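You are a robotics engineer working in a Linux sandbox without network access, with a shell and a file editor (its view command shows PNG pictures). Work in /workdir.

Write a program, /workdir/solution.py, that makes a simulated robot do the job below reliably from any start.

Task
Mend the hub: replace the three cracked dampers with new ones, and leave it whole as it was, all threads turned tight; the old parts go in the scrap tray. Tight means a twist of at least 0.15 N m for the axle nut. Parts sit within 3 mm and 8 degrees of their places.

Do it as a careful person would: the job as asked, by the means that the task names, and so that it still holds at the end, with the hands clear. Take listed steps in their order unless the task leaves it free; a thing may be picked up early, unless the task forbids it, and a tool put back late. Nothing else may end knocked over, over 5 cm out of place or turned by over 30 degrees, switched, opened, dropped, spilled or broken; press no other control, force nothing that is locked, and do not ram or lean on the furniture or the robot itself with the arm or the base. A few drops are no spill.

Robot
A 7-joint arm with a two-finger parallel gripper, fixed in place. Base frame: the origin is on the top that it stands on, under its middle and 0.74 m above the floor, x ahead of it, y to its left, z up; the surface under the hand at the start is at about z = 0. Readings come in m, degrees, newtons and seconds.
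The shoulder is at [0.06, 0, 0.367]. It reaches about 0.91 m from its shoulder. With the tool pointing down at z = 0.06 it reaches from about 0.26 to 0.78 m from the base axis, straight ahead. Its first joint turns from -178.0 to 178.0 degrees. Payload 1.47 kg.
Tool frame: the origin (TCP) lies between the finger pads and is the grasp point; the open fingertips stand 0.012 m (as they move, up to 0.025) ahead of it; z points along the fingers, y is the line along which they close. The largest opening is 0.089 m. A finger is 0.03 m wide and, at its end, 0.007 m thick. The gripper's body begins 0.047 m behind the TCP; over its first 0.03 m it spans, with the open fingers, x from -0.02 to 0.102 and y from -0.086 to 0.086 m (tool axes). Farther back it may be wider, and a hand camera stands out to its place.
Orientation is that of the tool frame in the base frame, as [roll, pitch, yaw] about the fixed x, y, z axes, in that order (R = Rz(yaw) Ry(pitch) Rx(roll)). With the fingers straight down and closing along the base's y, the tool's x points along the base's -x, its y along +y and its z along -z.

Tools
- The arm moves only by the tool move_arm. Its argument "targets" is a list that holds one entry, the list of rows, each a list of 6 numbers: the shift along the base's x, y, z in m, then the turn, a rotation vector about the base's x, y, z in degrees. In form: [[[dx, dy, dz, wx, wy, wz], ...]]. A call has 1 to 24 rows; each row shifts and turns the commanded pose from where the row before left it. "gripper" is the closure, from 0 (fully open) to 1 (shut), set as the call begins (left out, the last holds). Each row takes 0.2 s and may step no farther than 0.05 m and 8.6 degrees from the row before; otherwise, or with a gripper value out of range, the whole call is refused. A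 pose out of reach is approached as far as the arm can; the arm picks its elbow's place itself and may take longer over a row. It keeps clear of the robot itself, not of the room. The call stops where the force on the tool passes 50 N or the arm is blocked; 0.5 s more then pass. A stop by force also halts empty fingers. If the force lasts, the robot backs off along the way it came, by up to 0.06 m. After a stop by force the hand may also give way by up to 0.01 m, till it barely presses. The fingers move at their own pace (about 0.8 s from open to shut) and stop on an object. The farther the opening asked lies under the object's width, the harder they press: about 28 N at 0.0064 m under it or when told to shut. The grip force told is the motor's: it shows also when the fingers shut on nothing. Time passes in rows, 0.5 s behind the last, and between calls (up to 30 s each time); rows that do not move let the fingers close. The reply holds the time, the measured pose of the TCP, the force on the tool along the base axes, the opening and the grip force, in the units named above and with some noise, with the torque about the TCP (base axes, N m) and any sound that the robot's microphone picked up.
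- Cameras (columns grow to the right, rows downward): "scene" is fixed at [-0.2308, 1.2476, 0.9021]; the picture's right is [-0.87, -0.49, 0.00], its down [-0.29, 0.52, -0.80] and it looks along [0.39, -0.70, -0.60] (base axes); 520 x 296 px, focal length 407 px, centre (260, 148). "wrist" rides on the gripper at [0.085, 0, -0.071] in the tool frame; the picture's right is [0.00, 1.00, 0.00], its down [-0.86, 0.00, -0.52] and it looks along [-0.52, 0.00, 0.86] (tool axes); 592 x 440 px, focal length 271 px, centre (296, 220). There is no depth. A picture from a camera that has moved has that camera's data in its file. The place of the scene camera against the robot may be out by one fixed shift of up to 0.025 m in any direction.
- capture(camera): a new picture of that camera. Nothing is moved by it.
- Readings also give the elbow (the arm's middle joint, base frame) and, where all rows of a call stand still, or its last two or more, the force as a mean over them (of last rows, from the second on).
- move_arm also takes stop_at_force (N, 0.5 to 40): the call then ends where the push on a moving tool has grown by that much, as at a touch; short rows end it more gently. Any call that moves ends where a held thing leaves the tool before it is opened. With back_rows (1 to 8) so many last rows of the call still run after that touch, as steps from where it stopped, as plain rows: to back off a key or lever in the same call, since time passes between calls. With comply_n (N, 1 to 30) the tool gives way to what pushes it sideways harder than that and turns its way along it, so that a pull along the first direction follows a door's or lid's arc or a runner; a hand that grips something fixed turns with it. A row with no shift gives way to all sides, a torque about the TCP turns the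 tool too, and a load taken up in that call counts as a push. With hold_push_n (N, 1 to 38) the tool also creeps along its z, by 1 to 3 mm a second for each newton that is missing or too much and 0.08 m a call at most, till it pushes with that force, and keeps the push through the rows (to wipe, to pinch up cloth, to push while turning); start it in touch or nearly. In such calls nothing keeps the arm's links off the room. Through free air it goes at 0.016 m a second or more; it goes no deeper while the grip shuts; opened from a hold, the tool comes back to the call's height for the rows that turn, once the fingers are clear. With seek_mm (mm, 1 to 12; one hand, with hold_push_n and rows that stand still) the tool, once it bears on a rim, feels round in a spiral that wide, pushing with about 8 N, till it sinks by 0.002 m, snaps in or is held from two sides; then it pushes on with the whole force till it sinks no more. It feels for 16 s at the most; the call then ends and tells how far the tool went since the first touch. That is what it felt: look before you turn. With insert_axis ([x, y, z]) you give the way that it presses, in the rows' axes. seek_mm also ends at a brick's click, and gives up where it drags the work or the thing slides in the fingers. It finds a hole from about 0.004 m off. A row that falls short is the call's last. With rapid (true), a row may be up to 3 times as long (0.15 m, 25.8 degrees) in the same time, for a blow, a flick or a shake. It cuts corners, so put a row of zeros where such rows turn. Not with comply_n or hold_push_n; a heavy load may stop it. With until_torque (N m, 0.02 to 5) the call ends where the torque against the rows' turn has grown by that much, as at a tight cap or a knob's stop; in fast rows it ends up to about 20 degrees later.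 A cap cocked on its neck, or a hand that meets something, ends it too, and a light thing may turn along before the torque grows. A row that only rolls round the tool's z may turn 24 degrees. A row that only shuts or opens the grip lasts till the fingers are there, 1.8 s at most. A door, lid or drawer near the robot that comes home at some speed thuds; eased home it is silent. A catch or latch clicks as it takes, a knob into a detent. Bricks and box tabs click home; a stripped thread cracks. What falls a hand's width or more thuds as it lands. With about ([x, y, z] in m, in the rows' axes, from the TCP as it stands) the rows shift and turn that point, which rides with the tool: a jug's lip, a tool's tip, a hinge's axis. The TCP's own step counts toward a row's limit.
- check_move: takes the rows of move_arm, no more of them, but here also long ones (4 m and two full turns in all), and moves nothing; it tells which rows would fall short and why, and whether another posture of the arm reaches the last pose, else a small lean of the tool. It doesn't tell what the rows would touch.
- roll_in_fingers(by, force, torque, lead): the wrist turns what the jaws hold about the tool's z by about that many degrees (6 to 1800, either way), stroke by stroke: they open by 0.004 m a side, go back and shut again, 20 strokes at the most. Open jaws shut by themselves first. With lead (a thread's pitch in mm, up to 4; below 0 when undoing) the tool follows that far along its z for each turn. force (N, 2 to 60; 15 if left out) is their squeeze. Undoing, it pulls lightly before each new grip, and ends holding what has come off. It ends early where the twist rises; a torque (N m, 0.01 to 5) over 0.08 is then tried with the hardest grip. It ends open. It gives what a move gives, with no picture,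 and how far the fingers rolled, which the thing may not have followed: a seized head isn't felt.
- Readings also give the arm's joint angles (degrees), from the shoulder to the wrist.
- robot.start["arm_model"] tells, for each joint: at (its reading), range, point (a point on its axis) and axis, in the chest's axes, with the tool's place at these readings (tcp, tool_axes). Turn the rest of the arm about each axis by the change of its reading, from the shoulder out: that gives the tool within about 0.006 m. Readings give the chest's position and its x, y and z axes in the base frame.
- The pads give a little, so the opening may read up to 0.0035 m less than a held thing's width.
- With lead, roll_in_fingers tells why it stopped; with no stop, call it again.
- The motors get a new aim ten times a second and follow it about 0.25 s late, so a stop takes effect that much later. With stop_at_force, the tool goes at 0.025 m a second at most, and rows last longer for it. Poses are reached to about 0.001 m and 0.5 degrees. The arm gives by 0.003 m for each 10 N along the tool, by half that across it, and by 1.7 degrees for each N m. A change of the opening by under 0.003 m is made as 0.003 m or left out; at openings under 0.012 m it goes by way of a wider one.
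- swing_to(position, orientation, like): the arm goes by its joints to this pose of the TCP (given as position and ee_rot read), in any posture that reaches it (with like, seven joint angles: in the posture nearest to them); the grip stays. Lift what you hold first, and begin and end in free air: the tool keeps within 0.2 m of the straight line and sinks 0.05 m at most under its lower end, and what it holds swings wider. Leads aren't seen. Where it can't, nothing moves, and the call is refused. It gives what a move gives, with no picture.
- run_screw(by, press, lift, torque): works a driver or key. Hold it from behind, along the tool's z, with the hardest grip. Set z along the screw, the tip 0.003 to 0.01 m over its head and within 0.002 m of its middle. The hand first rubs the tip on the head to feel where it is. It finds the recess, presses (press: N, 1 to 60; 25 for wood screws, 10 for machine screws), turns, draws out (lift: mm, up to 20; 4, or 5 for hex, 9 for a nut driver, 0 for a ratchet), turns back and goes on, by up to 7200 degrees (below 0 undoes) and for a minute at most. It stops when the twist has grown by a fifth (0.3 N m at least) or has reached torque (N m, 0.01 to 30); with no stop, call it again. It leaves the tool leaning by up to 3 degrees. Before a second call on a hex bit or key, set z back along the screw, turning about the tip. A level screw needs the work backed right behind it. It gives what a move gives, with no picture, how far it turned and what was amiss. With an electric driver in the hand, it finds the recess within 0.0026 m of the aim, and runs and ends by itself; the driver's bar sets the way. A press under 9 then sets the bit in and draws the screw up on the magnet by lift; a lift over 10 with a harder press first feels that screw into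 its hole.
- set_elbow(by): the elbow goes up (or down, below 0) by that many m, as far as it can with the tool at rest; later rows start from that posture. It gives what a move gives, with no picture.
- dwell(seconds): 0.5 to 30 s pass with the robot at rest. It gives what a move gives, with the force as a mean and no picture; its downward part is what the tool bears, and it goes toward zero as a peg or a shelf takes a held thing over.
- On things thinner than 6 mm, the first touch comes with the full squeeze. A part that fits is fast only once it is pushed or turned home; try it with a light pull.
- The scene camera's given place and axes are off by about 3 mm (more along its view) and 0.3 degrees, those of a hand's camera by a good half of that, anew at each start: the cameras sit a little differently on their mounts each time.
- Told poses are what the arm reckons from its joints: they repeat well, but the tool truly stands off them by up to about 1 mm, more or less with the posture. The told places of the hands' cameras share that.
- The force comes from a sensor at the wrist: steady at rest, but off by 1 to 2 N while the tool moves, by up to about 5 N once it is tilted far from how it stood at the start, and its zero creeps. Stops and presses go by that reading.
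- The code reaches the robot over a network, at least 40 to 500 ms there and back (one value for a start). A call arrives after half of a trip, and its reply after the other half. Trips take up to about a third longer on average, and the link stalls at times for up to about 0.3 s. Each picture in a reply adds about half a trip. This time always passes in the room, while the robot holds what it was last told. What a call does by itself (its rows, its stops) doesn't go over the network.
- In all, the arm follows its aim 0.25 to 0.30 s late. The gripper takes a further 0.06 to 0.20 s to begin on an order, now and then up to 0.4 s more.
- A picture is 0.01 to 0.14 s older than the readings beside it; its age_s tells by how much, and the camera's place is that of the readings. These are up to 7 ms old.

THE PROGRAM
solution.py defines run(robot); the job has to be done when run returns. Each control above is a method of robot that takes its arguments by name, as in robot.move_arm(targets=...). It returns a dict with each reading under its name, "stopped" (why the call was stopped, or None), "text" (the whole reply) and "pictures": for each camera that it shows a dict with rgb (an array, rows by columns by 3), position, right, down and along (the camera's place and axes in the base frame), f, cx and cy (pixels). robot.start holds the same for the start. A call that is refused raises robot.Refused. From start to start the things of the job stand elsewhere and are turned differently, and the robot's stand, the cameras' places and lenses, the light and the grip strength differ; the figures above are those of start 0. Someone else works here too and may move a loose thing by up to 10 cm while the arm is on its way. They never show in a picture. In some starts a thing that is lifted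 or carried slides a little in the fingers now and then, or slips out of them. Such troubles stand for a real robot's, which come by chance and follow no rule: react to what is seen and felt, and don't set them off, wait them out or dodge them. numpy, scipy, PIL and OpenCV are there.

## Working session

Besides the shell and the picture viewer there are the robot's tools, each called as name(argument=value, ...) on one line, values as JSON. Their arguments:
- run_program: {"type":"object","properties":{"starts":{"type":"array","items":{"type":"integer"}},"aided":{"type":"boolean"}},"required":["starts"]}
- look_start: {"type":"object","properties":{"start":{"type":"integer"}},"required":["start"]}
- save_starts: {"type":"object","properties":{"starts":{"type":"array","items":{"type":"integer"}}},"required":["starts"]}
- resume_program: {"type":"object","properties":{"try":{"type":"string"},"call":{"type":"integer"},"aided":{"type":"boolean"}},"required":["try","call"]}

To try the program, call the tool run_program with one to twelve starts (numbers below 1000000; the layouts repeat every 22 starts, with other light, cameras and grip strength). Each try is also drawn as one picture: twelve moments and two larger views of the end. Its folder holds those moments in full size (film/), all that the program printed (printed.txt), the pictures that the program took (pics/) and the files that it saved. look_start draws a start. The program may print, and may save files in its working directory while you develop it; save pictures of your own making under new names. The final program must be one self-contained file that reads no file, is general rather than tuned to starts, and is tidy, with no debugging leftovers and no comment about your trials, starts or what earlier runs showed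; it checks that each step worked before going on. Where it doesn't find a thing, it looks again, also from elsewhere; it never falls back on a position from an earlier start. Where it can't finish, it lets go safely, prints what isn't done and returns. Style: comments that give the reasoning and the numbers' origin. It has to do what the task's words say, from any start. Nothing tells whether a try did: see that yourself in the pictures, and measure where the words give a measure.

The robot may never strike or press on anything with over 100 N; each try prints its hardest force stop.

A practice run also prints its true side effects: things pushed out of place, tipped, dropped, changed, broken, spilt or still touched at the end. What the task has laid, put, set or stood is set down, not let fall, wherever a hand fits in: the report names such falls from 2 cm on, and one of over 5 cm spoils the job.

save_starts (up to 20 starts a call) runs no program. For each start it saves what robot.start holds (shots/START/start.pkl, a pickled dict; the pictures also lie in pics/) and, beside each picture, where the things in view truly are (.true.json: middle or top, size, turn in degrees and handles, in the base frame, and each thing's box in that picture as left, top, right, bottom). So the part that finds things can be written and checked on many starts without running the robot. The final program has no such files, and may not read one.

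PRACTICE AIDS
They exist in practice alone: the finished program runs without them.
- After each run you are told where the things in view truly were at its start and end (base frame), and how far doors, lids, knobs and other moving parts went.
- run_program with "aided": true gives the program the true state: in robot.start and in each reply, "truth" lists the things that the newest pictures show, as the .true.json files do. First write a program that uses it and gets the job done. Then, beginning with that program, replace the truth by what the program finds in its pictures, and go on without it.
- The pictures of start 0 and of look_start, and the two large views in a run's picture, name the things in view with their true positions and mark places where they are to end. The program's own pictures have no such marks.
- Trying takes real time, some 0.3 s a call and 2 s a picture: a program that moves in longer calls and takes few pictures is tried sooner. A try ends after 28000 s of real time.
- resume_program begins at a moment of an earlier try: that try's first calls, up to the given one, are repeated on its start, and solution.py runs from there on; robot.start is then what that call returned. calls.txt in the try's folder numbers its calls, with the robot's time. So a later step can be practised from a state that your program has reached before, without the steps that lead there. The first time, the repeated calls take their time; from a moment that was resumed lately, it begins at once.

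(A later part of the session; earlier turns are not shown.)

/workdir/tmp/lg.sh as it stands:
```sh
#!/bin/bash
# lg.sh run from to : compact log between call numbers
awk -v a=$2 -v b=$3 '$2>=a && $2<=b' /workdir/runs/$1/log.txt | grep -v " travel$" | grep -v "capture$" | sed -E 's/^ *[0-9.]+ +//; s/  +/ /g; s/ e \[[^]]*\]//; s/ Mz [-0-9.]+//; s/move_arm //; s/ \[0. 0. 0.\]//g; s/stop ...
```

```bash
cd /workdir && tmp/lg.sh 027_start36 625 643 | grep -v "^[0-9]* \. " | awk '!/best_fit/ || $1!=p {print; p=$1}' | head -24; grep -n "50 N\|passed\|blocked" runs/027_start36/log.txt | cut -c1-300; grep "MISHAP\|####\|!!!!" runs/027_start36/log.txt | awk '$2>700' | sed -E 's/ +/ /g' | cut -c1-80 | head -20;  tmp/lg.sh 027_start36 122 131 | cut -c1-150
```

```text
628 measure_grip
628 = (-8.28 -0.08 39.06 | [ 0. -1.3 0.1]) rate 0.76 TRUTH d=[-0.4 0.5 -0.9] yaw 144.0 tilt 1
628 can_seat
628 = True
630 !!!! DROP new damper z72 r44
631 MISHAP the part slipped
631 recover
634 fit_part new damper
634 locate_part new damper
639 is_fitted new damper
639 = False (209.3 503.6 54.1 | y146.4 t0.0) TRUTH d=[ 0.3 0.6 -0. ] yaw 145.0 tilt 52
639 take_for_seating new damper
639 pinch new damper
639 choose_grasp new damper 0
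639 = (7.5 -0.0 38.0 | y-0.0 t180.0) w 0.053
642 confirm new damper
643 best_fit (210.5 502.8 54.1 | y144.6 t0.0) rating 0.31
643 MISHAP the new damper is not where it was
643 recover
313: 321.5  171      . move_arm d=3x [ 0.  0. 35.] [0. 0. 0.] -> [ 75.8 388.9  66.5] e [0. 0. 0.] F [-0.22, -1.07, 6.68] Mz -0.02 w 0.0 ff 21.9 stops so far: 1, the hardest at 50 N stopped in row 1: the force on the tool passed its limit at 50 N (the readings are from after the stop); the comm
316: 322.3  172    . move_arm gripper=1.0 d=1x [0. 0. 0.] [0. 0. 0.] -> [ 75.8 389.4  66.6] e [0.  0.5 0.1] F [0.22, -0.19, 0.31] Mz -0.01 w 0.0 ff 22.1 stops so far: 1, the hardest at 50 N
317: 323.7  173    . move_arm gripper=0.82 d=1x [0. 0. 0.] [0. 0. 0.] -> [ 75.4 389.8  67.6] e [-0.4  0.9  1.1] F [-0.2, -0.37, 1.63] Mz -0.01 w 0.016 ff 0.0 stops so far: 1, the hardest at 50 N
318: 324.8  174    . move_arm d=2x [ 0.  -0.1 30. ] [0. 0. 0.] -> [ 76.  389.5  96.7] e [0.2 0.7 0.2] F [0.2, 0.0, -0.7] Mz -0.01 w 0.016 ff 0.0 stops so far: 1, the hardest at 50 N
323: 326.2  175          . swing_to dq=1 q=[86, -4, 2, 137, 0, 47, 0] -> [ 76.4 412.8 241. ] e [-0.3  0.1  0.5] F [0.2, -0.1, -0.3] Mz -0.02 w 0.016 ff 0.1 stops so far: 1, the hardest at 50 N
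327: 328.9  177            . swing_to dq=4 q=[86, 5, 5, 147, -1, 28, 63] -> [ 56.3 381.9 138.7] e [-0.4 -0.2 -0.1] F [0.4, -0.1, -0.2] Mz -0.01 w 0.016 ff 0.0 stops so far: 1, the hardest at 50 N
330: 332.7  179            . swing_to dq=7 q=[78, 5, 7, 147, -2, 27, -61] -> [ 89.8 381.1 138.6] e [ 0.2  0.1 -0.2] F [0.3, -0.1, -0.3] Mz -0.01 w 0.016 ff 0.1 stops so far: 1, the hardest at 50 N
337: 353.7  181      . swing_to dq=0 q=[72, 17, 0, 120, 0, 43, 62] -> [217.  478.4 188.3] e [-0.3 -0.3 -0.1] F [0.0, -0.2, -0.5] Mz -0.01 w 0.016 ff 0.1 stops so far: 1, the hardest at 50 N
340: 357.5  183      . swing_to dq=1 q=[66, 17, 1, 120, 0, 43, -62] -> [254.  465.2 188.2] e [ 0.5  0.  -0.2] F [-0.1, -0.3, -0.6] Mz -0.02 w 0.016 ff 0.0 stops so far: 1, the hardest at 50 N
355: 361.3  185        . swing_to dq=1 q=[50, -11, 2, 150, 1, 42, 0] -> [281.6 278.5 212.3] e [-0.4 -0.4  0.1] F [0.4, 0.0, -0.4] Mz -0.01 w 0.016 ff 0.1 stops so far: 1, the hardest at 50 N
363: 364.4  187        . swing_to dq=0 q=[67, 29, -1, 110, 0, 41, 41] -> [279.5 501.  144. ] e [0.1 0.2 0. ] F [0.3, -0.4, -0.4] Mz -0.01 w 0.016 ff 0.1 stops so far: 1, the hardest at 50 N
364: 366.0  188      . move_arm gripper=0.22 d=1x [0. 0. 0.] [0. 0. 0.] -> [279.9 500.3 143.9] e [ 0.5 -0.5 -0.1] F [0.23, -0.2, -0.34] Mz -0.02 w 0.0693 ff 0.1 stops so far: 1, the hardest at 50 N
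365: 367.7  189      . move_arm stop_at_force=4.0 d=5x [  0.   0. -25.] [0. 0. 0.] -> [279.9 500.1 119.4] e [ 0.5 -0.7  0.4] F [0.2, 0.0, -0.2] Mz -0.02 w 0.0693 ff 0.0 stops so far: 1, the hardest at 50 N
366: 370.2  190      . move_arm stop_at_force=4.0 d=9x [  0.   0. -35.] [0. 0. 0.] -> [279.8 500.3  84.2] e [ 0.4 -0.5  0.2] F [0.4, 0.0, -0.3] Mz -0.01 w 0.0693 ff 0.0 stops so far: 1, the hardest at 50 N
367: 372.0  191      . move_arm gripper=1.0 d=1x [0. 0. 0.] [0. 0. 0.] -> [279.8 500.5  84.7] e [ 0.4 -0.3  0.7] F [0.08, -0.54, 1.11] Mz -0.01 w 0.0521 ff 27.6 stops so far: 1, the hardest at 50 N
370: 376.6  194      . move_arm d=3x [ 0.  0. 35.] [0. 0. 0.] -> [279.1 501.1  96.4] e [0. 0. 0.] F [0.31, -0.18, -0.39] Mz -0.02 w 0.0 ff 22.4 stops so far: 1, the hardest at 50 N
373: 377.5  195    . move_arm gripper=1.0 d=1x [0. 0. 0.] [0. 0. 0.] -> [279.2 501.1  96.4] e [0.1 0.  0. ] F [0.34, -0.23, -0.42] Mz -0.02 w 0.0 ff 22.5 stops so far: 1, the hardest at 50 N
374: 378.7  196    . move_arm gripper=0.82 d=1x [0. 0. 0.] [0. 0. 0.] -> [279.1 501.1  96.4] e [0. 0. 0.] F [0.37, -0.23, -0.42] Mz -0.02 w 0.016 ff 0.0 stops so far: 1, the hardest at 50 N
375: 379.8  197    . move_arm d=2x [-0.1 -0.1 30. ] [0. 0. 0.] -> [279.3 501.1 125.5] e [ 0.3  0.1 -0.9] F [0.4, -0.2, -0.5] Mz -0.01 w 0.016 ff 0.0 stops so far: 1, the hardest at 50 N
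379: 380.7  198        . move_arm d=1x [ 0.  0. 15.] [0. 0. 0.] -> [279.3 500.6 140.6] e [ 0.3 -0.4 -0.8] F [0.3, -0.2, -0.3] Mz -0.01 w 0.016 ff 0.0 stops so far: 1, the hardest at 50 N
380: 382.4  199        . swing_to dq=1 q=[53, -11, -2, 150, 0, 41, 0] -> [281.6 278.4 212.3] e [-0.4 -0.5  0.1] F [0.2, -0.1, -0.6] Mz -0.01 w 0.016 ff 0.0 stops so far: 1, the hardest at 50 N
385: 385.8  201        . swing_to dq=2 q=[69, 17, 2, 120, -1, 43, 63] -> [217.5 477.9 188.3] e [ 0.2 -0.8 -0.1] F [0.5, -0.3, -0.3] Mz -0.01 w 0.016 ff 0.0 stops so far: 1, the hardest at 50 N
388: 389.7  203        . swing_to dq=1 q=[66, 17, 1, 120, 0, 43, -62] -> [254.  465.2 188. ] e [ 0.5  0.  -0.4] F [0.4, 0.0, -0.4] Mz -0.01 w 0.016 ff 0.1 stops so far: 1, the hardest at 50 N
397: 393.6  205        . swing_to dq=0 q=[66, 26, 0, 110, 0, 44, 41] -> [279.7 500.9 169.6] e [ 0.3  0.1 -0.4] F [0.5, -0.1, -0.3] Mz 0.0 w 0.016 ff 0.0 stops so far: 1, the hardest at 50 N
398: 394.4  206        . move_arm d=1x [  0.   0. -26.] [0. 0. 0.] -> [279.5 500.7 143.5] e [ 0.1 -0.1 -0.5] F [0.5, -0.4, -0.1] Mz -0.01 w 0.016 ff 0.0 stops so far: 1, the hardest at 50 N
399: 395.9  207      . move_arm gripper=0.22 d=1x [0. 0. 0.] [0. 0. 0.] -> [279.4 500.6 144.5] e [ 0.  -0.2  0.5] F [0.35, -0.27, -0.4] Mz -0.01 w 0.0693 ff 0.0 stops so far: 1, the hardest at 50 N
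400: 397.6  208      . move_arm stop_at_force=4.0 d=5x [  0.   0. -25.] [0. 0. 0.] -> [279.8 500.7 118.9] e [ 0.4 -0.1 -0.1] F [0.4, -0.3, -0.1] Mz -0.02 w 0.0693 ff 0.0 stops so far: 1, the hardest at 50 N
401: 400.0  209      . move_arm stop_at_force=4.0 d=9x [  0.   0. -35.] [0. 0. 0.] -> [279.9 500.9  84.1] e [0.5 0.1 0.1] F [0.2, -0.3, -0.5] Mz -0.01 w 0.0693 ff 0.0 stops so far: 1, the hardest at 50 N
402: 401.9  210      . move_arm gripper=1.0 d=1x [0. 0. 0.] [0. 0. 0.] -> [279.9 500.9  84.5] e [0.5 0.1 0.5] F [0.03, -0.6, 0.78] Mz -0.01 w 0.0521 ff 28.0 stops so far: 1, the hardest at 50 N
404: 403.1  211      . move_arm d=3x [ 0.  0. 35.] [0. 0. 0.] -> [279.4 499.7 119.3] e [ 0.  -1.1  0.3] F [0.5, -0.1, -0.8] Mz -0.02 w 0.0521 ff 27.5 stops so far: 1, the hardest at 50 N
411: 405.3  213        . move_arm d=2x [ 0.  0. 61.] [0. 0. 0.] -> [279.7 499.8 180.3] e [ 0.3 -1.   0.3] F [0.6, -0.3, -0.5] Mz -0.02 w 0.0521 ff 27.7 stops so far: 1, the hardest at 50 N
412: 407.5  214        . swing_to dq=0 q=[44, -14, 1, 162, 1, 32, -15] -> [276.1 213.2 170.1] e [-0.2 -1.   0.1] F [0.6, -0.2, -0.6] Mz -0.01 w 0.0521 ff 27.9 stops so far: 1, the hardest at 50 N
413: 408.8  215        . move_arm d=3x [  0.    0.  -67.3] [0. 0. 0.] -> [276.2 213.6 102.6] e [-0.1 -0.6 -0.1] F [0.6, -0.3, -0.7] Mz -0.01 w 0.0521 ff 27.7 stops so far: 1, the hardest at 50 N
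418: 412.2  217      . move_arm stop_at_force=4.0 d=10x [  0.   0. -48.] [0. 0. 0.] -> [276.8 213.8  54.7] e [ 0.5 -0.4 -0. ] F [0.3, 0.0, -0.5] Mz -0.01 w 0.0521 ff 28.1 stops so far: 1, the hardest at 50 N
419: 414.6  218      . move_arm stop_at_force=4.0 d=13x [  0.   0. -24.] [0. 0. 0.] -> [276.7 213.8  42.6] e [ 0.4 -0.4  0. ] F [0.4, 0.0, 0.3] Mz -0.01 w 0.0521 ff 27.2 stops so far: 1, the hardest at 50 N stopped in row 9: TOUCH as was asked; the commanded pose now lies on the row's line, as far a
423: 415.9  219        . move_arm gripper=0.23 d=1x [0. 0. 0.] [0. 0. 0.] -> [276.7 213.8  42.6] e [ 0.4 -0.4  0. ] F [0.43, -0.13, -0.39] Mz -0.01 w 0.0676 ff 0.1 stops so far: 1, the hardest at 50 N
424: 418.4  220        . move_arm d=5x [ 0.  -0.5 60. ] [0. 0. 0.] -> [276.8 214.1 102.6] e [0.5 0.4 0. ] F [0.5, -0.1, -0.7] Mz -0.01 w 0.0676 ff 0.0 stops so far: 1, the hardest at 50 N
434: 420.6  222        . swing_to dq=1 q=[50, -11, 1, 150, 1, 41, -1] -> [282.6 279.2 211.9] e [ 0.6  0.3 -0.3] F [0.3, 0.1, -0.6] Mz -0.01 w 0.0676 ff 0.0 stops so far: 1, the hardest at 50 N
442: 423.5  224        . swing_to dq=0 q=[74, 25, 0, 115, -1, 40, -70] -> [204.  508.2 149.8] e [ 0.8  0.3 -0.2] F [0.4, -0.1, -0.5] Mz -0.02 w 0.0676 ff 0.2 stops so far: 1, the hardest at 50 N
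443: 424.4  225        . move_arm d=1x [ 0.  0. -6.] [0. 0. 0.] -> [204.1 508.4 144.2] e [0.9 0.5 0.2] F [0.3, -0.2, -0.4] Mz -0.01 w 0.0676 ff 0.0 stops so far: 1, the hardest at 50 N
444: 425.2  226      . move_arm gripper=0.22 d=1x [0. 0. 0.] [0. 0. 0.] -> [204.1 508.3 144.3] e [0.9 0.4 0.3] F [0.25, -0.14, -0.43] Mz -0.01 w 0.0676 ff 0.0 stops so far: 1, the hardest at 50 N
445: 426.9  227      . move_arm stop_at_force=4.0 d=5x [  0.   0. -25.] [0. 0. 0.] -> [203.5 508.1 119. ] e [ 0.3  0.2 -0. ] F [0.3, 0.0, -0.5] Mz -0.02 w 0.0676 ff 0.1 stops so far: 1, the hardest at 50 N
446: 429.4  228      . move_arm stop_at_force=4.0 d=9x [  0.   0. -35.] [0. 0. 0.] -> [203.8 507.9  83.9] e [ 0.6 -0.  -0.1] F [0.4, -0.1, -0.5] Mz -0.01 w 0.0676 ff 0.1 stops so far: 1, the hardest at 50 N
447: 431.2  229      . move_arm gripper=1.0 d=1x [0. 0. 0.] [0. 0. 0.] -> [203.6 508.4  84.5] e [0.4 0.5 0.5] F [0.17, -0.78, 1.14] Mz -0.02 w 0.0521 ff 26.9 stops so far: 1, the hardest at 50 N
449: 432.4  230      . move_arm d=3x [ 0.  0. 35.] [0. 0. 0.] -> [203.1 508.  118.9] e [-0.1  0.1 -0.1] F [0.3, -0.1, -0.9] Mz -0.01 w 0.0521 ff 26.7 stops so far: 1, the hardest at 50 N
456: 434.5  232        . move_arm d=2x [ 0.  0. 71.] [0. 0. 0.] -> [203.3 507.1 189.5] e [ 0.1 -0.8 -0.5] F [0.4, 0.0, -1.4] Mz -0.02 w 0.0521 ff 26.7 stops so far: 1, the hardest at 50 N
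457: 436.2  233        . swing_to dq=7 q=[64, 0, -7, 143, 0, 37, -30] -> [274.8 335.  189.4] e [ 0.2 -0.1 -0.6] F [0.5, 0.0, -1.0] Mz -0.02 w 0.0521 ff 26.9 stops so far: 1, the hardest at 50 N
458: 437.4  234        . move_arm d=3x [  0.    0.  -87.4] [0. 0. 0.] -> [274.8 335.6 102.7] e [0.2 0.5 0.1] F [0.4, -0.1, -0.7] Mz -0.01 w 0.0521 ff 27.0 stops so far: 1, the hardest at 50 N
463: 440.9  236      . move_arm stop_at_force=4.0 d=10x [  0.   0. -48.] [0. 0. 0.] -> [275.5 335.4  54.5] e [ 0.9  0.3 -0.1] F [0.4, 0.1, -0.6] Mz -0.01 w 0.0521 ff 27.2 stops so far: 1, the hardest at 50 N
464: 443.1  237      . move_arm stop_at_force=4.0 d=12x [  0.   0. -24.] [0. 0. 0.] -> [275.  335.4  42.6] e [0.4 0.3 0. ] F [0.3, 0.1, -0.5] Mz -0.01 w 0.0521 ff 26.9 stops so far: 1, the hardest at 50 N stopped in row 8: TOUCH as was asked; the commanded pose now lies on the row's line, as far alo
468: 444.4  238        . move_arm gripper=0.23 d=1x [0. 0. 0.] [0. 0. 0.] -> [275.  335.4  42.6] e [0.4 0.3 0. ] F [0.42, 0.15, -0.53] Mz -0.01 w 0.0676 ff 0.0 stops so far: 1, the hardest at 50 N
469: 446.0  239        . move_arm d=5x [-0.1 -0.6 60. ] [0. 0. 0.] -> [274.4 334.6 102.6] e [-0.1  0.1  0. ] F [0.6, 0.3, -0.7] Mz -0.01 w 0.0676 ff 0.0 stops so far: 1, the hardest at 50 N
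479: 448.2  241        . swing_to dq=0 q=[51, -11, 1, 150, 0, 41, 0] -> [282.5 279.  212.9] e [0.5 0.1 0.7] F [0.5, -0.2, -0.3] Mz -0.01 w 0.0676 ff 0.1 stops so far: 1, the hardest at 50 N
487: 452.9  243        . swing_to dq=0 q=[69, 18, -1, 128, 0, 34, 164] -> [235.6 438.7 143.5] e [ 0.4  0.3 -0.5] F [0.5, 0.0, -0.8] Mz -0.01 w 0.0676 ff 0.1 stops so far: 1, the hardest at 50 N
488: 453.8  244      . move_arm gripper=0.22 d=1x [0. 0. 0.] [0. 0. 0.] -> [235.5 438.6 143.8] e [ 0.3  0.2 -0.2] F [0.49, -0.02, -0.61] Mz -0.01 w 0.0676 ff 0.1 stops so far: 1, the hardest at 50 N
489: 455.4  245      . move_arm stop_at_force=4.0 d=5x [  0.   0. -25.] [0. 0. 0.] -> [235.7 439.  118.7] e [ 0.5  0.6 -0.3] F [0.3, 0.0, -0.6] Mz -0.01 w 0.0676 ff 0.0 stops so far: 1, the hardest at 50 N
490: 457.9  246      . move_arm stop_at_force=4.0 d=9x [  0.   0. -35.] [0. 0. 0.] -> [235.5 438.8  83.7] e [ 0.3  0.4 -0.3] F [0.3, -0.1, -0.5] Mz -0.01 w 0.0676 ff 0.1 stops so far: 1, the hardest at 50 N
491: 459.8  247      . move_arm gripper=1.0 d=1x [0. 0. 0.] [0. 0. 0.] -> [235.5 439.   84.4] e [0.3 0.6 0.4] F [0.44, 0.15, -0.28] Mz -0.01 w 0.0521 ff 27.5 stops so far: 1, the hardest at 50 N
493: 461.0  248      . move_arm d=3x [ 0.  0. 35.] [0. 0. 0.] -> [234.9 438.1 118.8] e [-0.3 -0.3 -0.2] F [0.4, 0.1, -1.1] Mz -0.01 w 0.0521 ff 27.4 stops so far: 1, the hardest at 50 N
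501: 465.7  252        . move_arm d=2x [ 0.  0. 65.] [0. 0. 0.] -> [235.3 438.2 151.5] e [0. 0. 0.] F [0.37, 0.03, -0.43] Mz -0.01 w 0.0 ff 22.6 stops so far: 1, the hardest at 50 N
504: 466.6  253    . move_arm gripper=1.0 d=1x [0. 0. 0.] [0. 0. 0.] -> [235.3 438.2 151.5] e [0. 0. 0.] F [0.37, 0.0, -0.43] Mz -0.01 w 0.0 ff 22.8 stops so far: 1, the hardest at 50 N
505: 467.6  254    . move_arm gripper=0.82 d=1x [0. 0. 0.] [0. 0. 0.] -> [235.3 438.2 151.4] e [ 0.   0.  -0.1] F [0.38, -0.01, -0.38] Mz -0.01 w 0.016 ff 0.1 stops so far: 1, the hardest at 50 N
506: 468.7  255    . move_arm d=2x [ 0.  -0.1 30. ] [0. 0. 0.] -> [235.7 438.4 181.1] e [ 0.4  0.3 -0.4] F [0.4, -0.1, -0.4] Mz -0.01 w 0.016 ff 0.1 stops so far: 1, the hardest at 50 N
510: 472.8  256        . swing_to dq=0 q=[51, -11, 1, 150, 0, 41, -1] -> [282.5 279.  212.2] e [0.5 0.1 0. ] F [0.3, 0.0, -0.1] Mz -0.02 w 0.016 ff 0.2 stops so far: 1, the hardest at 50 N
515: 475.5  258        . swing_to dq=1 q=[70, 17, 2, 119, -1, 44, 63] -> [217.4 478.9 188.5] e [0.1 0.2 0.1] F [0.4, 0.1, -0.2] Mz -0.02 w 0.016 ff 0.1 stops so far: 1, the hardest at 50 N
518: 479.3  260        . swing_to dq=1 q=[66, 17, 1, 120, 0, 43, -62] -> [253.9 465.6 187.9] e [ 0.4  0.4 -0.5] F [0.5, -0.3, -0.4] Mz -0.02 w 0.016 ff 0.0 stops so far: 1, the hardest at 50 N
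525: 482.3  262          . swing_to dq=0 q=[68, 12, 0, 117, 0, 51, 0] -> [245.1 467.5 240.7] e [ 0.4 -0.2  0.2] F [0.7, -0.1, -0.6] Mz -0.01 w 0.016 ff 0.1 stops so far: 1, the hardest at 50 N
528: 485.4  264          . swing_to dq=5 q=[66, 8, 6, 123, -1, 49, -87] -> [214.1 454.9 240.2] e [ 0.4  0.7 -0.3] F [0.5, -0.1, -0.4] Mz -0.02 w 0.016 ff 0.1 stops so far: 1, the hardest at 50 N
532: 489.7  266            . swing_to dq=0 q=[70, 50, 0, 75, 0, 55, 62] -> [283.3 618.6 138. ] e [ 0.3  0.  -0.4] F [0.4, -0.2, -0.4] Mz -0.01 w 0.016 ff 0.0 stops so far: 1, the hardest at 50 N
535: 493.5  268            . swing_to dq=0 q=[67, 50, 0, 75, 0, 55, -62] -> [314.6 606.9 138.4] e [0.9 0.3 0. ] F [0.6, 0.0, -0.3] Mz -0.01 w 0.016 ff 0.0 stops so far: 1, the hardest at 50 N
541: 506.2  270            . swing_to dq=0 q=[75, 50, 0, 81, -1, 34, 62] -> [247.3 679.3 132.2] e [0.6 0.6 0.3] F [0.1, 0.3, -0.8] Mz -0.02 w 0.016 ff 0.0 stops so far: 1, the hardest at 50 N
544: 510.0  272            . swing_to dq=2 q=[70, 50, 2, 81, -2, 34, -61] -> [279.1 669.5 132. ] e [0.9 0.3 0.1] F [-0.1, 0.1, -0.9] Mz -0.02 w 0.016 ff 0.1 stops so far: 1, the hardest at 50 N
550: 521.0  274            . move_arm d=1x [ 0.   0.  38.1] [0. 0. 0.] -> [277.8 669.2 169.2] e [-0.4  0.  -0.8] F [-0.1, 0.4, -0.9] Mz -0.02 w 0.016 ff 0.1 stops so far: 1, the hardest at 50 N
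< truncated lines 93-451 >
... 0.2] Mz -0.03 w 0.0275 ff 0.1 stops so far: 1, the hardest at 50 N
2092:1947.2  842            . move_arm d=1x [  0.   0. -20.] [0. 0. 0.] -> [233.2 482.3 156.4] e [-0.3  0.9  0.8] F [1.5, 0.1, 0.1] Mz -0.03 w 0.0275 ff 0.0 stops so far: 1, the hardest at 50 N
2095:1948.7  844            . move_arm d=1x [ 0.  0. 20.] [0. 0. 0.] -> [233.6 480.8 175.3] e [ 0.1 -0.6 -0.3] F [1.3, 0.1, -0.1] Mz -0.03 w 0.0275 ff 0.1 stops so far: 1, the hardest at 50 N
2096:1951.9  845            . swing_to dq=3 q=[66, 20, 3, 118, -2, 42, -59] -> [243.2 477.8 175.1] e [ 0.3 -0.1 -0.5] F [1.3, 0.4, 0.1] Mz -0.03 w 0.0275 ff 0.0 stops so far: 1, the hardest at 50 N
2097:1952.7  846            . move_arm d=1x [  0.   0. -20.] [0. 0. 0.] -> [242.9 478.5 156. ] e [-0.   0.6  0.4] F [1.4, 0.2, 0.2] Mz -0.03 w 0.0275 ff 0.1 stops so far: 1, the hardest at 50 N
2126:1972.2  848          . move_arm d=1x [ 0.  0. 20.] [0. 0. 0.] -> [243.  477.2 175.1] e [ 0.1 -0.7 -0.5] F [1.4, 0.4, 0.2] Mz -0.02 w 0.0275 ff 0.1 stops so far: 1, the hardest at 50 N
2127:1974.2  849          . swing_to dq=1 q=[68, -33, 1, 133, 2, 45, -1] -> [213.  412.1 499.9] e [-0.3 -0.3 -0.1] F [0.0, 0.7, -0.9] Mz -0.06 w 0.0275 ff 0.0 stops so far: 1, the hardest at 50 N
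2130:1977.0  851          . swing_to dq=0 q=[34, -33, 0, 133, 1, 45, -1] -> [421.5 250.3 500. ] e [-0.6  0.3  0. ] F [-0.1, 0.7, -0.6] Mz -0.08 w 0.0275 ff 0.0 stops so far: 1, the hardest at 50 N
2133:1980.5  853          . swing_to dq=2 q=[102, -33, 2, 133, 2, 45, -1] -> [-51.  425.7 500.4] e [ 0.  -0.1  0.4] F [0.6, 0.9, -0.5] Mz 0.05 w 0.0275 ff 0.2 stops so far: 1, the hardest at 50 N
2137:1984.0  855            . swing_to dq=0 q=[60, 26, 1, 118, -1, 36, 62] -> [314.  448.3 126.5] e [-0.9  0.3  0.7] F [1.4, 0.1, 0.1] Mz -0.03 w 0.0275 ff 0.1 stops so far: 1, the hardest at 50 N
2140:1988.6  857            . swing_to dq=2 q=[54, 26, 2, 118, -2, 35, -60] -> [342.5 430.6 126.1] e [-0.5 -0.2  0.3] F [1.2, 0.3, 0.0] Mz -0.02 w 0.0275 ff 0.1 stops so far: 1, the hardest at 50 N
2149:1997.6  859          . swing_to dq=0 q=[29, 42, 13, 101, 34, 59, -126] -> [370.3 426.3 109.8] e [ 0.4 -0.  -0.2] F [1.7, 0.5, 0.3] Mz 0.1 w 0.0275 ff 0.2 stops so far: 1, the hardest at 50 N
2150:1998.6  860          . move_arm d=1x [  0.    0.  -29.9] [0. 0. 0.] -> [369.3 425.7  79.3] e [-0.6 -0.6 -0.8] F [2.1, 0.4, 0.3] Mz 0.11 w 0.0275 ff 0.0 stops so far: 1, the hardest at 50 N
2151:1999.9  861        . move_arm gripper=0.57 d=1x [0. 0. 0.] [0. 0. 0.] -> [369.5 425.9  79.6] e [-0.4 -0.4 -0.5] F [1.85, 0.43, 0.37] Mz 0.11 w 0.0376 ff 0.2 stops so far: 1, the hardest at 50 N
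2157:2001.6  863    . move_arm d=2x [17.  -9.3 22.9] [0. 0. 0.] -> [387.1 416.4 103.1] e [ 0.2 -0.6  0.1] F [1.6, 0.5, 0.4] Mz 0.08 w 0.0376 ff 0.0 stops so far: 1, the hardest at 50 N
2162:2005.0  864          . swing_to dq=0 q=[59, 19, -1, 107, 0, 54, 0] -> [343.5 466.2 240.8] e [-0.   0.3  0.3] F [1.6, 0.2, 0.0] Mz -0.02 w 0.0376 ff 0.1 stops so far: 1, the hardest at 50 N
2166:2007.6  866            . swing_to dq=0 q=[60, 26, 1, 119, 0, 35, 62] -> [314.  443.7 125.7] e [ 0.2 -0.4 -0.1] F [1.4, 0.4, 0.0] Mz -0.03 w 0.0376 ff 0.0 stops so far: 1, the hardest at 50 N
2169:2009.0  868            . move_arm d=1x [0.  0.  4.2] [0. 0. 0.] -> [314.  443.8 129.6] e [ 0.2 -0.3 -0.4] F [1.3, 0.3, -0.1] Mz -0.03 w 0.0376 ff 0.0 stops so far: 1, the hardest at 50 N
2170:2012.2  869            . swing_to dq=2 q=[54, 25, 2, 119, -2, 35, -60] -> [341.7 426.5 129.9] e [-0.1 -0.3 -0.1] F [1.1, 0.4, 0.2] Mz -0.03 w 0.0376 ff 0.0 stops so far: 1, the hardest at 50 N
2171:2013.1  870            . move_arm d=1x [ 0.   0.  -4.2] [0. 0. 0.] -> [341.7 426.4 125.6] e [-0.1 -0.4 -0.2] F [1.5, 0.2, 0.2] Mz -0.02 w 0.0376 ff 0.0 stops so far: 1, the hardest at 50 N
2180:2021.8  872          . swing_to dq=0 q=[28, 43, 14, 99, 32, 61, -117] -> [372.9 428.  110.1] e [ 0.2 -0.2  0.1] F [1.6, 0.5, 0.1] Mz 0.09 w 0.0376 ff 0.0 stops so far: 1, the hardest at 50 N
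2181:2022.9  873          . move_arm d=2x [  0.    0.  -30.4] [0. 0. 0.] -> [373.4 428.6  79.7] e [0.7 0.4 0.1] F [1.6, 0.5, 0.5] Mz 0.09 w 0.0376 ff 0.1 stops so far: 1, the hardest at 50 N
2182:2023.8  874        . move_arm gripper=0.57 d=1x [0. 0. 0.] [0. 0. 0.] -> [373.2 428.2  79.5] e [ 0.5 -0.  -0.1] F [1.51, 0.55, 0.43] Mz 0.09 w 0.0376 ff 0.0 stops so far: 1, the hardest at 50 N
2188:2025.5  876    . move_arm d=2x [17.6 -9.1 22.5] [0. 0. 0.] -> [390.6 419.  102.5] e [ 0.3 -0.1  0.4] F [1.9, 0.6, 0.4] Mz 0.1 w 0.0376 ff 0.0 stops so far: 1, the hardest at 50 N
2193:2026.5  877          . move_arm d=1x [ 0.  0. 15.] [0. 0. 0.] -> [389.8 419.  117.1] e [-0.5 -0.1  0. ] F [1.8, 0.3, 0.2] Mz 0.08 w 0.0376 ff 0.0 stops so far: 1, the hardest at 50 N
2194:2029.7  878          . swing_to dq=0 q=[58, 20, 1, 106, 0, 54, 0] -> [343.9 466.4 240.7] e [0.2 0.5 0.2] F [1.2, 0.2, -0.3] Mz -0.03 w 0.0376 ff 0.1 stops so far: 1, the hardest at 50 N
2198:2032.3  880            . swing_to dq=0 q=[60, 26, 0, 119, 0, 35, 62] -> [313.8 443.6 125.7] e [ 0.4 -0.1 -0.1] F [1.7, 0.6, 0.1] Mz -0.03 w 0.0376 ff 0.0 stops so far: 1, the hardest at 50 N
2201:2033.7  882            . move_arm d=1x [0.  0.  4.2] [0. 0. 0.] -> [313.9 443.5 129.5] e [ 0.5 -0.2 -0.5] F [1.3, 0.4, -0.1] Mz -0.02 w 0.0376 ff 0.0 stops so far: 1, the hardest at 50 N
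2202:2036.9  883            . swing_to dq=2 q=[54, 25, 3, 119, -2, 36, -60] -> [341.5 426.5 130. ] e [0.1 0.1 0. ] F [1.4, 0.4, 0.1] Mz -0.03 w 0.0376 ff 0.0 stops so far: 1, the hardest at 50 N
2203:2037.8  884            . move_arm d=1x [ 0.   0.  -4.2] [0. 0. 0.] -> [341.5 426.6 125.7] e [ 0.1  0.2 -0.1] F [1.6, 0.5, 0.2] Mz -0.03 w 0.0376 ff 0.0 stops so far: 1, the hardest at 50 N
2212:2046.8  886          . swing_to dq=0 q=[29, 42, 13, 101, 34, 59, -124] -> [370.3 426.3 110. ] e [ 0.1 -0.   0. ] F [1.6, 0.3, 0.3] Mz 0.08 w 0.0376 ff 0.0 stops so far: 1, the hardest at 50 N
2213:2047.9  887          . move_arm d=2x [  0.    0.  -30.2] [0. 0. 0.] -> [370.2 426.6  80. ] e [0.  0.3 0.2] F [1.8, 0.5, 0.3] Mz 0.1 w 0.0376 ff 0.0 stops so far: 1, the hardest at 50 N
2214:2048.8  888        . move_arm gripper=0.57 d=1x [0. 0. 0.] [0. 0. 0.] -> [369.9 426.6  79.9] e [-0.3  0.3  0.1] F [1.68, 0.47, 0.38] Mz 0.09 w 0.0376 ff 0.1 stops so far: 1, the hardest at 50 N
2220:2050.5  890    . move_arm d=2x [17.  -9.5 22.8] [0. 0. 0.] -> [386.9 416.6 102.6] e [-0.3 -0.2  0. ] F [1.6, 0.3, 0.2] Mz 0.08 w 0.0376 ff 0.0 stops so far: 1, the hardest at 50 N
2225:2053.8  891          . swing_to dq=0 q=[59, 19, 0, 107, 0, 54, 0] -> [343.7 465.7 240.6] e [-0.  -0.4  0.1] F [1.5, 0.3, 0.1] Mz -0.03 w 0.0376 ff 0.0 stops so far: 1, the hardest at 50 N
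2229:2056.4  893            . swing_to dq=0 q=[59, 26, 1, 119, -1, 35, 62] -> [313.8 443.1 125.5] e [-0.  -0.7 -0.3] F [1.5, 0.5, 0.1] Mz -0.03 w 0.0376 ff 0.1 stops so far: 1, the hardest at 50 N
2232:2057.8  895            . move_arm d=1x [0.  0.  4.2] [0. 0. 0.] -> [314.5 444.  130.4] e [0.7 0.2 0.4] F [1.3, 0.3, 0.1] Mz -0.02 w 0.0376 ff 0.0 stops so far: 1, the hardest at 50 N
2233:2061.1  896            . swing_to dq=2 q=[54, 25, 3, 119, -2, 36, -60] -> [341.8 427.1 129.7] e [-0.   0.5 -0.3] F [1.5, 0.2, 0.1] Mz -0.03 w 0.0376 ff 0.1 stops so far: 1, the hardest at 50 N
2234:2061.9  897            . move_arm d=1x [ 0.   0.  -4.2] [0. 0. 0.] -> [341.8 427.1 126.2] e [-0.   0.5  0.4] F [1.5, 0.2, 0.1] Mz -0.02 w 0.0376 ff 0.0 stops so far: 1, the hardest at 50 N
2243:2071.8  899          . swing_to dq=1 q=[28, 43, 15, 100, 32, 60, -121] -> [370.3 427.3 109.8] e [-0.8  0.1 -0.2] F [1.8, 0.1, 0.3] Mz 0.06 w 0.0376 ff 0.0 stops so far: 1, the hardest at 50 N
2244:2072.7  900          . move_arm d=1x [  0.    0.  -29.9] [0. 0. 0.] -> [371.6 427.   79.9] e [ 0.5 -0.2 -0.2] F [1.4, 0.5, 0.3] Mz 0.09 w 0.0376 ff 0.0 stops so far: 1, the hardest at 50 N
2245:2073.8  901        . move_arm gripper=0.57 d=1x [0. 0. 0.] [0. 0. 0.] -> [371.3 426.7  79.8] e [ 0.2 -0.5 -0.3] F [1.69, 0.38, 0.49] Mz 0.09 w 0.0376 ff 0.0 stops so far: 1, the hardest at 50 N
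2251:2075.5  903    . move_arm d=2x [17.2 -9.2 22.7] [0. 0. 0.] -> [388.5 418.2 103.1] e [0.2 0.2 0.3] F [1.7, 0.3, 0.3] Mz 0.08 w 0.0376 ff 0.1 stops so far: 1, the hardest at 50 N
2256:2078.8  904          . swing_to dq=1 q=[60, 20, -1, 106, 0, 54, 0] -> [343.7 465.9 240.7] e [ 0.1 -0.1  0.2] F [1.6, 0.5, 0.1] Mz -0.03 w 0.0376 ff 0.0 stops so far: 1, the hardest at 50 N
2260:2081.4  906            . swing_to dq=0 q=[61, 26, 0, 119, 0, 36, 62] -> [313.2 444.6 126.1] e [-0.2  0.3  0.3] F [1.5, 0.3, 0.2] Mz -0.02 w 0.0376 ff 0.2 stops so far: 1, the hardest at 50 N
2263:2082.8  908            . move_arm d=1x [0.  0.  4.2] [0. 0. 0.] -> [313.  444.2 129.4] e [-0.4 -0.1 -0.6] F [1.5, 0.3, 0.0] Mz -0.02 w 0.0376 ff 0.1 stops so far: 1, the hardest at 50 N
2264:2086.1  909            . swing_to dq=2 q=[55, 25, 2, 119, -2, 36, -61] -> [341.5 427.3 130. ] e [0.  0.2 0. ] F [1.5, 0.4, 0.2] Mz -0.03 w 0.0376 ff 0.0 stops so far: 1, the hardest at 50 N
2265:2086.9  910            . move_arm d=1x [ 0.   0.  -4.2] [0. 0. 0.] -> [341.3 427.2 125.6] e [-0.2  0.1 -0.2] F [1.6, 0.3, 0.3] Mz -0.03 w 0.0376 ff 0.1 stops so far: 1, the hardest at 50 N
2274:2093.6  912          . swing_to dq=0 q=[28, 43, 14, 100, 33, 60, -118] -> [371.7 427.3 109.8] e [-0.2  0.2 -0.2] F [1.8, 0.3, 0.3] Mz 0.08 w 0.0376 ff 0.0 stops so far: 1, the hardest at 50 N
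2275:2094.8  913          . move_arm d=2x [  0.    0.  -30.9] [0. 0. 0.] -> [372.6 427.1  79.4] e [0.7 0.  0.3] F [1.8, 0.4, 0.7] Mz 0.1 w 0.0376 ff 0.1 stops so far: 1, the hardest at 50 N
2276:2095.7  914        . move_arm gripper=0.57 d=1x [0. 0. 0.] [0. 0. 0.] -> [372.3 427.   79. ] e [ 0.4 -0.1 -0.1] F [1.73, 0.38, 0.4] Mz 0.1 w 0.0376 ff 0.0 stops so far: 1, the hardest at 50 N
2281:2098.4  916        . move_arm stop_at_force=4.0 d=6x [-15.3   8.6 -18.8] [ 0.   0.  -0.5] -> [356.5 435.6  60. ] e [-0.1 -0.1 -0.3] F [1.8, 0.3, 0.5] Mz 0.09 w 0.0376 ff 0.0 stops so far: 1, the hardest at 50 N
2282:2100.9  917        . move_arm stop_at_force=4.0 d=9x [-20.1  11.1 -26.4] [0. 0. 0.] -> [336.2 447.2  33.7] e [-0.3  0.4 -0.2] F [1.9, 0.3, 0.2] Mz 0.09 w 0.0376 ff 0.0 stops so far: 1, the hardest at 50 N
2283:2102.2  918        . move_arm gripper=1.0 d=1x [0. 0. 0.] [0. 0. 0.] -> [336.2 447.2  33.7] e [-0.3  0.4 -0.2] F [1.9, 0.24, 0.34] Mz 0.1 w 0.0221 ff 27.6 stops so far: 1, the hardest at 50 N
2286:2105.9  921        . move_arm d=3x [ 0.  0. 35.] [0. 0. 0.] -> [336.7 447.1  45.6] e [0. 0. 0.] F [1.87, 0.3, 0.23] Mz 0.1 w 0.0 ff 22.6 stops so far: 1, the hardest at 50 N
2289:2106.8  922    . move_arm gripper=1.0 d=1x [0. 0. 0.] [0. 0. 0.] -> [336.7 447.1  45.6] e [0. 0. 0.] F [1.87, 0.32, 0.22] Mz 0.08 w 0.0 ff 22.8 stops so far: 1, the hardest at 50 N
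2290:2108.1  923    . move_arm gripper=0.82 d=1x [0. 0. 0.] [0. 0. 0.] -> [336.7 447.1  45.6] e [0. 0. 0.] F [1.88, 0.3, 0.23] Mz 0.1 w 0.016 ff 0.1 stops so far: 1, the hardest at 50 N
2291:2109.1  924    . move_arm d=2x [17.3 -9.5 22.6] [0. 0. 0.] -> [354.2 437.1  68.2] e [ 0.2 -0.5  0. ] F [1.7, 0.5, 0.2] Mz 0.1 w 0.016 ff 0.0 stops so far: 1, the hardest at 50 N
2296:2110.0  925          . move_arm d=1x [ 0.   0.  31.8] [0. 0. 0.] -> [353.4 436.7  99.9] e [-0.6 -0.9 -0.1] F [2.0, 0.6, 0.1] Mz 0.12 w 0.016 ff 0.0 stops so far: 1, the hardest at 50 N
2297:2113.2  926          . swing_to dq=0 q=[59, 20, 0, 106, 0, 54, 0] -> [343.6 466.4 240.4] e [ 0.2 -0.3 -0.1] F [1.6, 0.5, 0.1] Mz -0.03 w 0.016 ff 0.0 stops so far: 1, the hardest at 50 N
2301:2115.8  928            . swing_to dq=0 q=[60, 24, 0, 121, 0, 35, 62] -> [317.6 434.5 130.9] e [0.2 0.3 0.1] F [1.5, 0.3, 0.3] Mz -0.02 w 0.016 ff 0.1 stops so far: 1, the hardest at 50 N
2302:2116.7  929            . move_arm d=1x [ 0.  0. -5.] [0. 0. 0.] -> [317.6 434.8 125.7] e [ 0.2  0.6 -0.1] F [1.8, 0.5, 0.2] Mz -0.02 w 0.016 ff 0.2 stops so far: 1, the hardest at 50 N
2305:2118.1  931            . move_arm d=1x [0. 0. 5.] [0. 0. 0.] -> [317.6 434.4 131.4] e [0.2 0.2 0.6] F [1.6, 0.5, 0.1] Mz -0.02 w 0.016 ff 0.1 stops so far: 1, the hardest at 50 N
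2306:2121.4  932            . swing_to dq=2 q=[54, 25, 2, 121, -1, 34, -61] -> [345.1 415.9 125.8] e [ 0.  -0.6  0. ] F [1.6, 0.4, 0.1] Mz -0.02 w 0.016 ff 0.0 stops so far: 1, the hardest at 50 N
2315:2130.4  934    . move_arm d=2x [ 0.  0. 30.] [0. 0. 0.] -> [344.8 416.8 155.4] e [-0.3  0.3 -0.4] F [1.6, 0.4, -0.2] Mz -0.03 w 0.016 ff 0.0 stops so far: 1, the hardest at 50 N
2323:2138.2  935    . move_arm d=2x [ 0.  0. 30.] [0. 0. 0.] -> [345.  417.1 185.9] e [-0.1  0.6  0.1] F [1.7, 0.3, 0.0] Mz -0.02 w 0.016 ff 0.0 stops so far: 1, the hardest at 50 N
2331:2145.9  936    . move_arm d=2x [ 0.  0. 30.] [0. 0. 0.] -> [344.9 416.8 216.1] e [-0.2  0.3  0.3] F [1.5, 0.5, -0.2] Mz -0.02 w 0.016 ff 0.1 stops so far: 1, the hardest at 50 N
2339:2153.4  937  . move_arm d=1x [ 0.   0.  34.2] [0. 0. 0.] -> [344.7 415.8 249.7] e [-0.4 -0.7 -0.3] F [1.7, 0.4, 0.0] Mz -0.02 w 0.016 ff 0.1 stops so far: 1, the hardest at 50 N
1771.5 739 #### STEP 14 fit a new damper
1803.1 758 #### STEP 15 put the sprocket back
1846.9 781 #### STEP 16 put the spacer back
1862.6 794 !!!! DROP spacer z147 r24
1868.0 795 MISHAP the part slipped
1886.8 807 MISHAP the jaws missed the spacer
1999.9 862 MISHAP the spacer is not where it was
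2023.8 875 MISHAP the spacer is not where it was
2048.8 889 MISHAP the spacer is not where it was
2073.8 902 MISHAP the spacer is not where it was
2102.2 920 !!!! DROP spacer z9 r104
2105.9 921 MISHAP the part slipped
2121.4 933 MISHAP the fingers cannot get at the spacer
2130.4 934 MISHAP the fingers cannot get at the spacer
2138.2 935 MISHAP the fingers cannot get at the spacer
2145.9 936 MISHAP the fingers cannot get at the spacer
122 . d=1x [0. 0. 5.] -> [319.1 451.9 131.3] F [0.1, -0.3, -0.2] w 0.016 ff 0.1 
123 . swing_to dq=2 q=[54, 27, 2, 117, -2, 36, -60] -> [347.4 434.5 125.9] F [0.0, -0.1, 0.1] w 0.016 ff 0.0 
124 best_fit (339.9 453.2 -0.3 | y4.7 t0.7) rating 0.59
124 = True (340.1 453.1 0.0 | y5.4 t0.0) TRUTH d=[0.1 1.1 0. ] yaw -78.0 tilt 0
124 pinch spacer
124 choose_grasp spacer 0
124 = (0.0 0.0 27.8 | y-15.0 t180.0) w 0.022
125 . swing_to dq=0 q=[58, 29, 0, 114, 0, 37, 67] -> [340. 452.8 125. ] F [0.3, -0.2, -0.3] w 0.016 ff 0.0 
126 . d=2x [ 0. 0. -37.2] -> [340.6 452.9 87.3] F [0.3, 0.0, 0.1] w 0.016 ff 0.2 
127 . gripper=0.57 d=1x -> [340.5 452.7 87.3] F [0.3, -0.19, -0.08] w 0.038 ff 0.1 
127 confirm spacer
128 best_fit (340.2 452.8 0.0 | y7.3 t0.0) rating 0.62
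128 = (340.2 452.8 0.0 | y7.3 t0.0) TRUTH d=[0.2 0.8 0. ] yaw -78.0 tilt 0
129 . saf=4.0 d=5x [ 0.1 -0.3 -25. ] [0. 0. 1.9] -> [340.6 452.9 63.1] F [0.1, -0.2, 0.1] w 0.038 ff 0.1 
130 . saf=4.0 d=9x [ 0. 0. -35.] -> [340.7 452.9 27.3] F [0.3, -0.2, -0.2] w 0.038 ff 0.0 
131 . gripper=1.0 d=1x -> [341.1 453.4 28.6] F [0.97, -0.59, 0.27] w 0.0 ff 21.9 
131 MISHAP the jaws missed the spacer
131 recover
```

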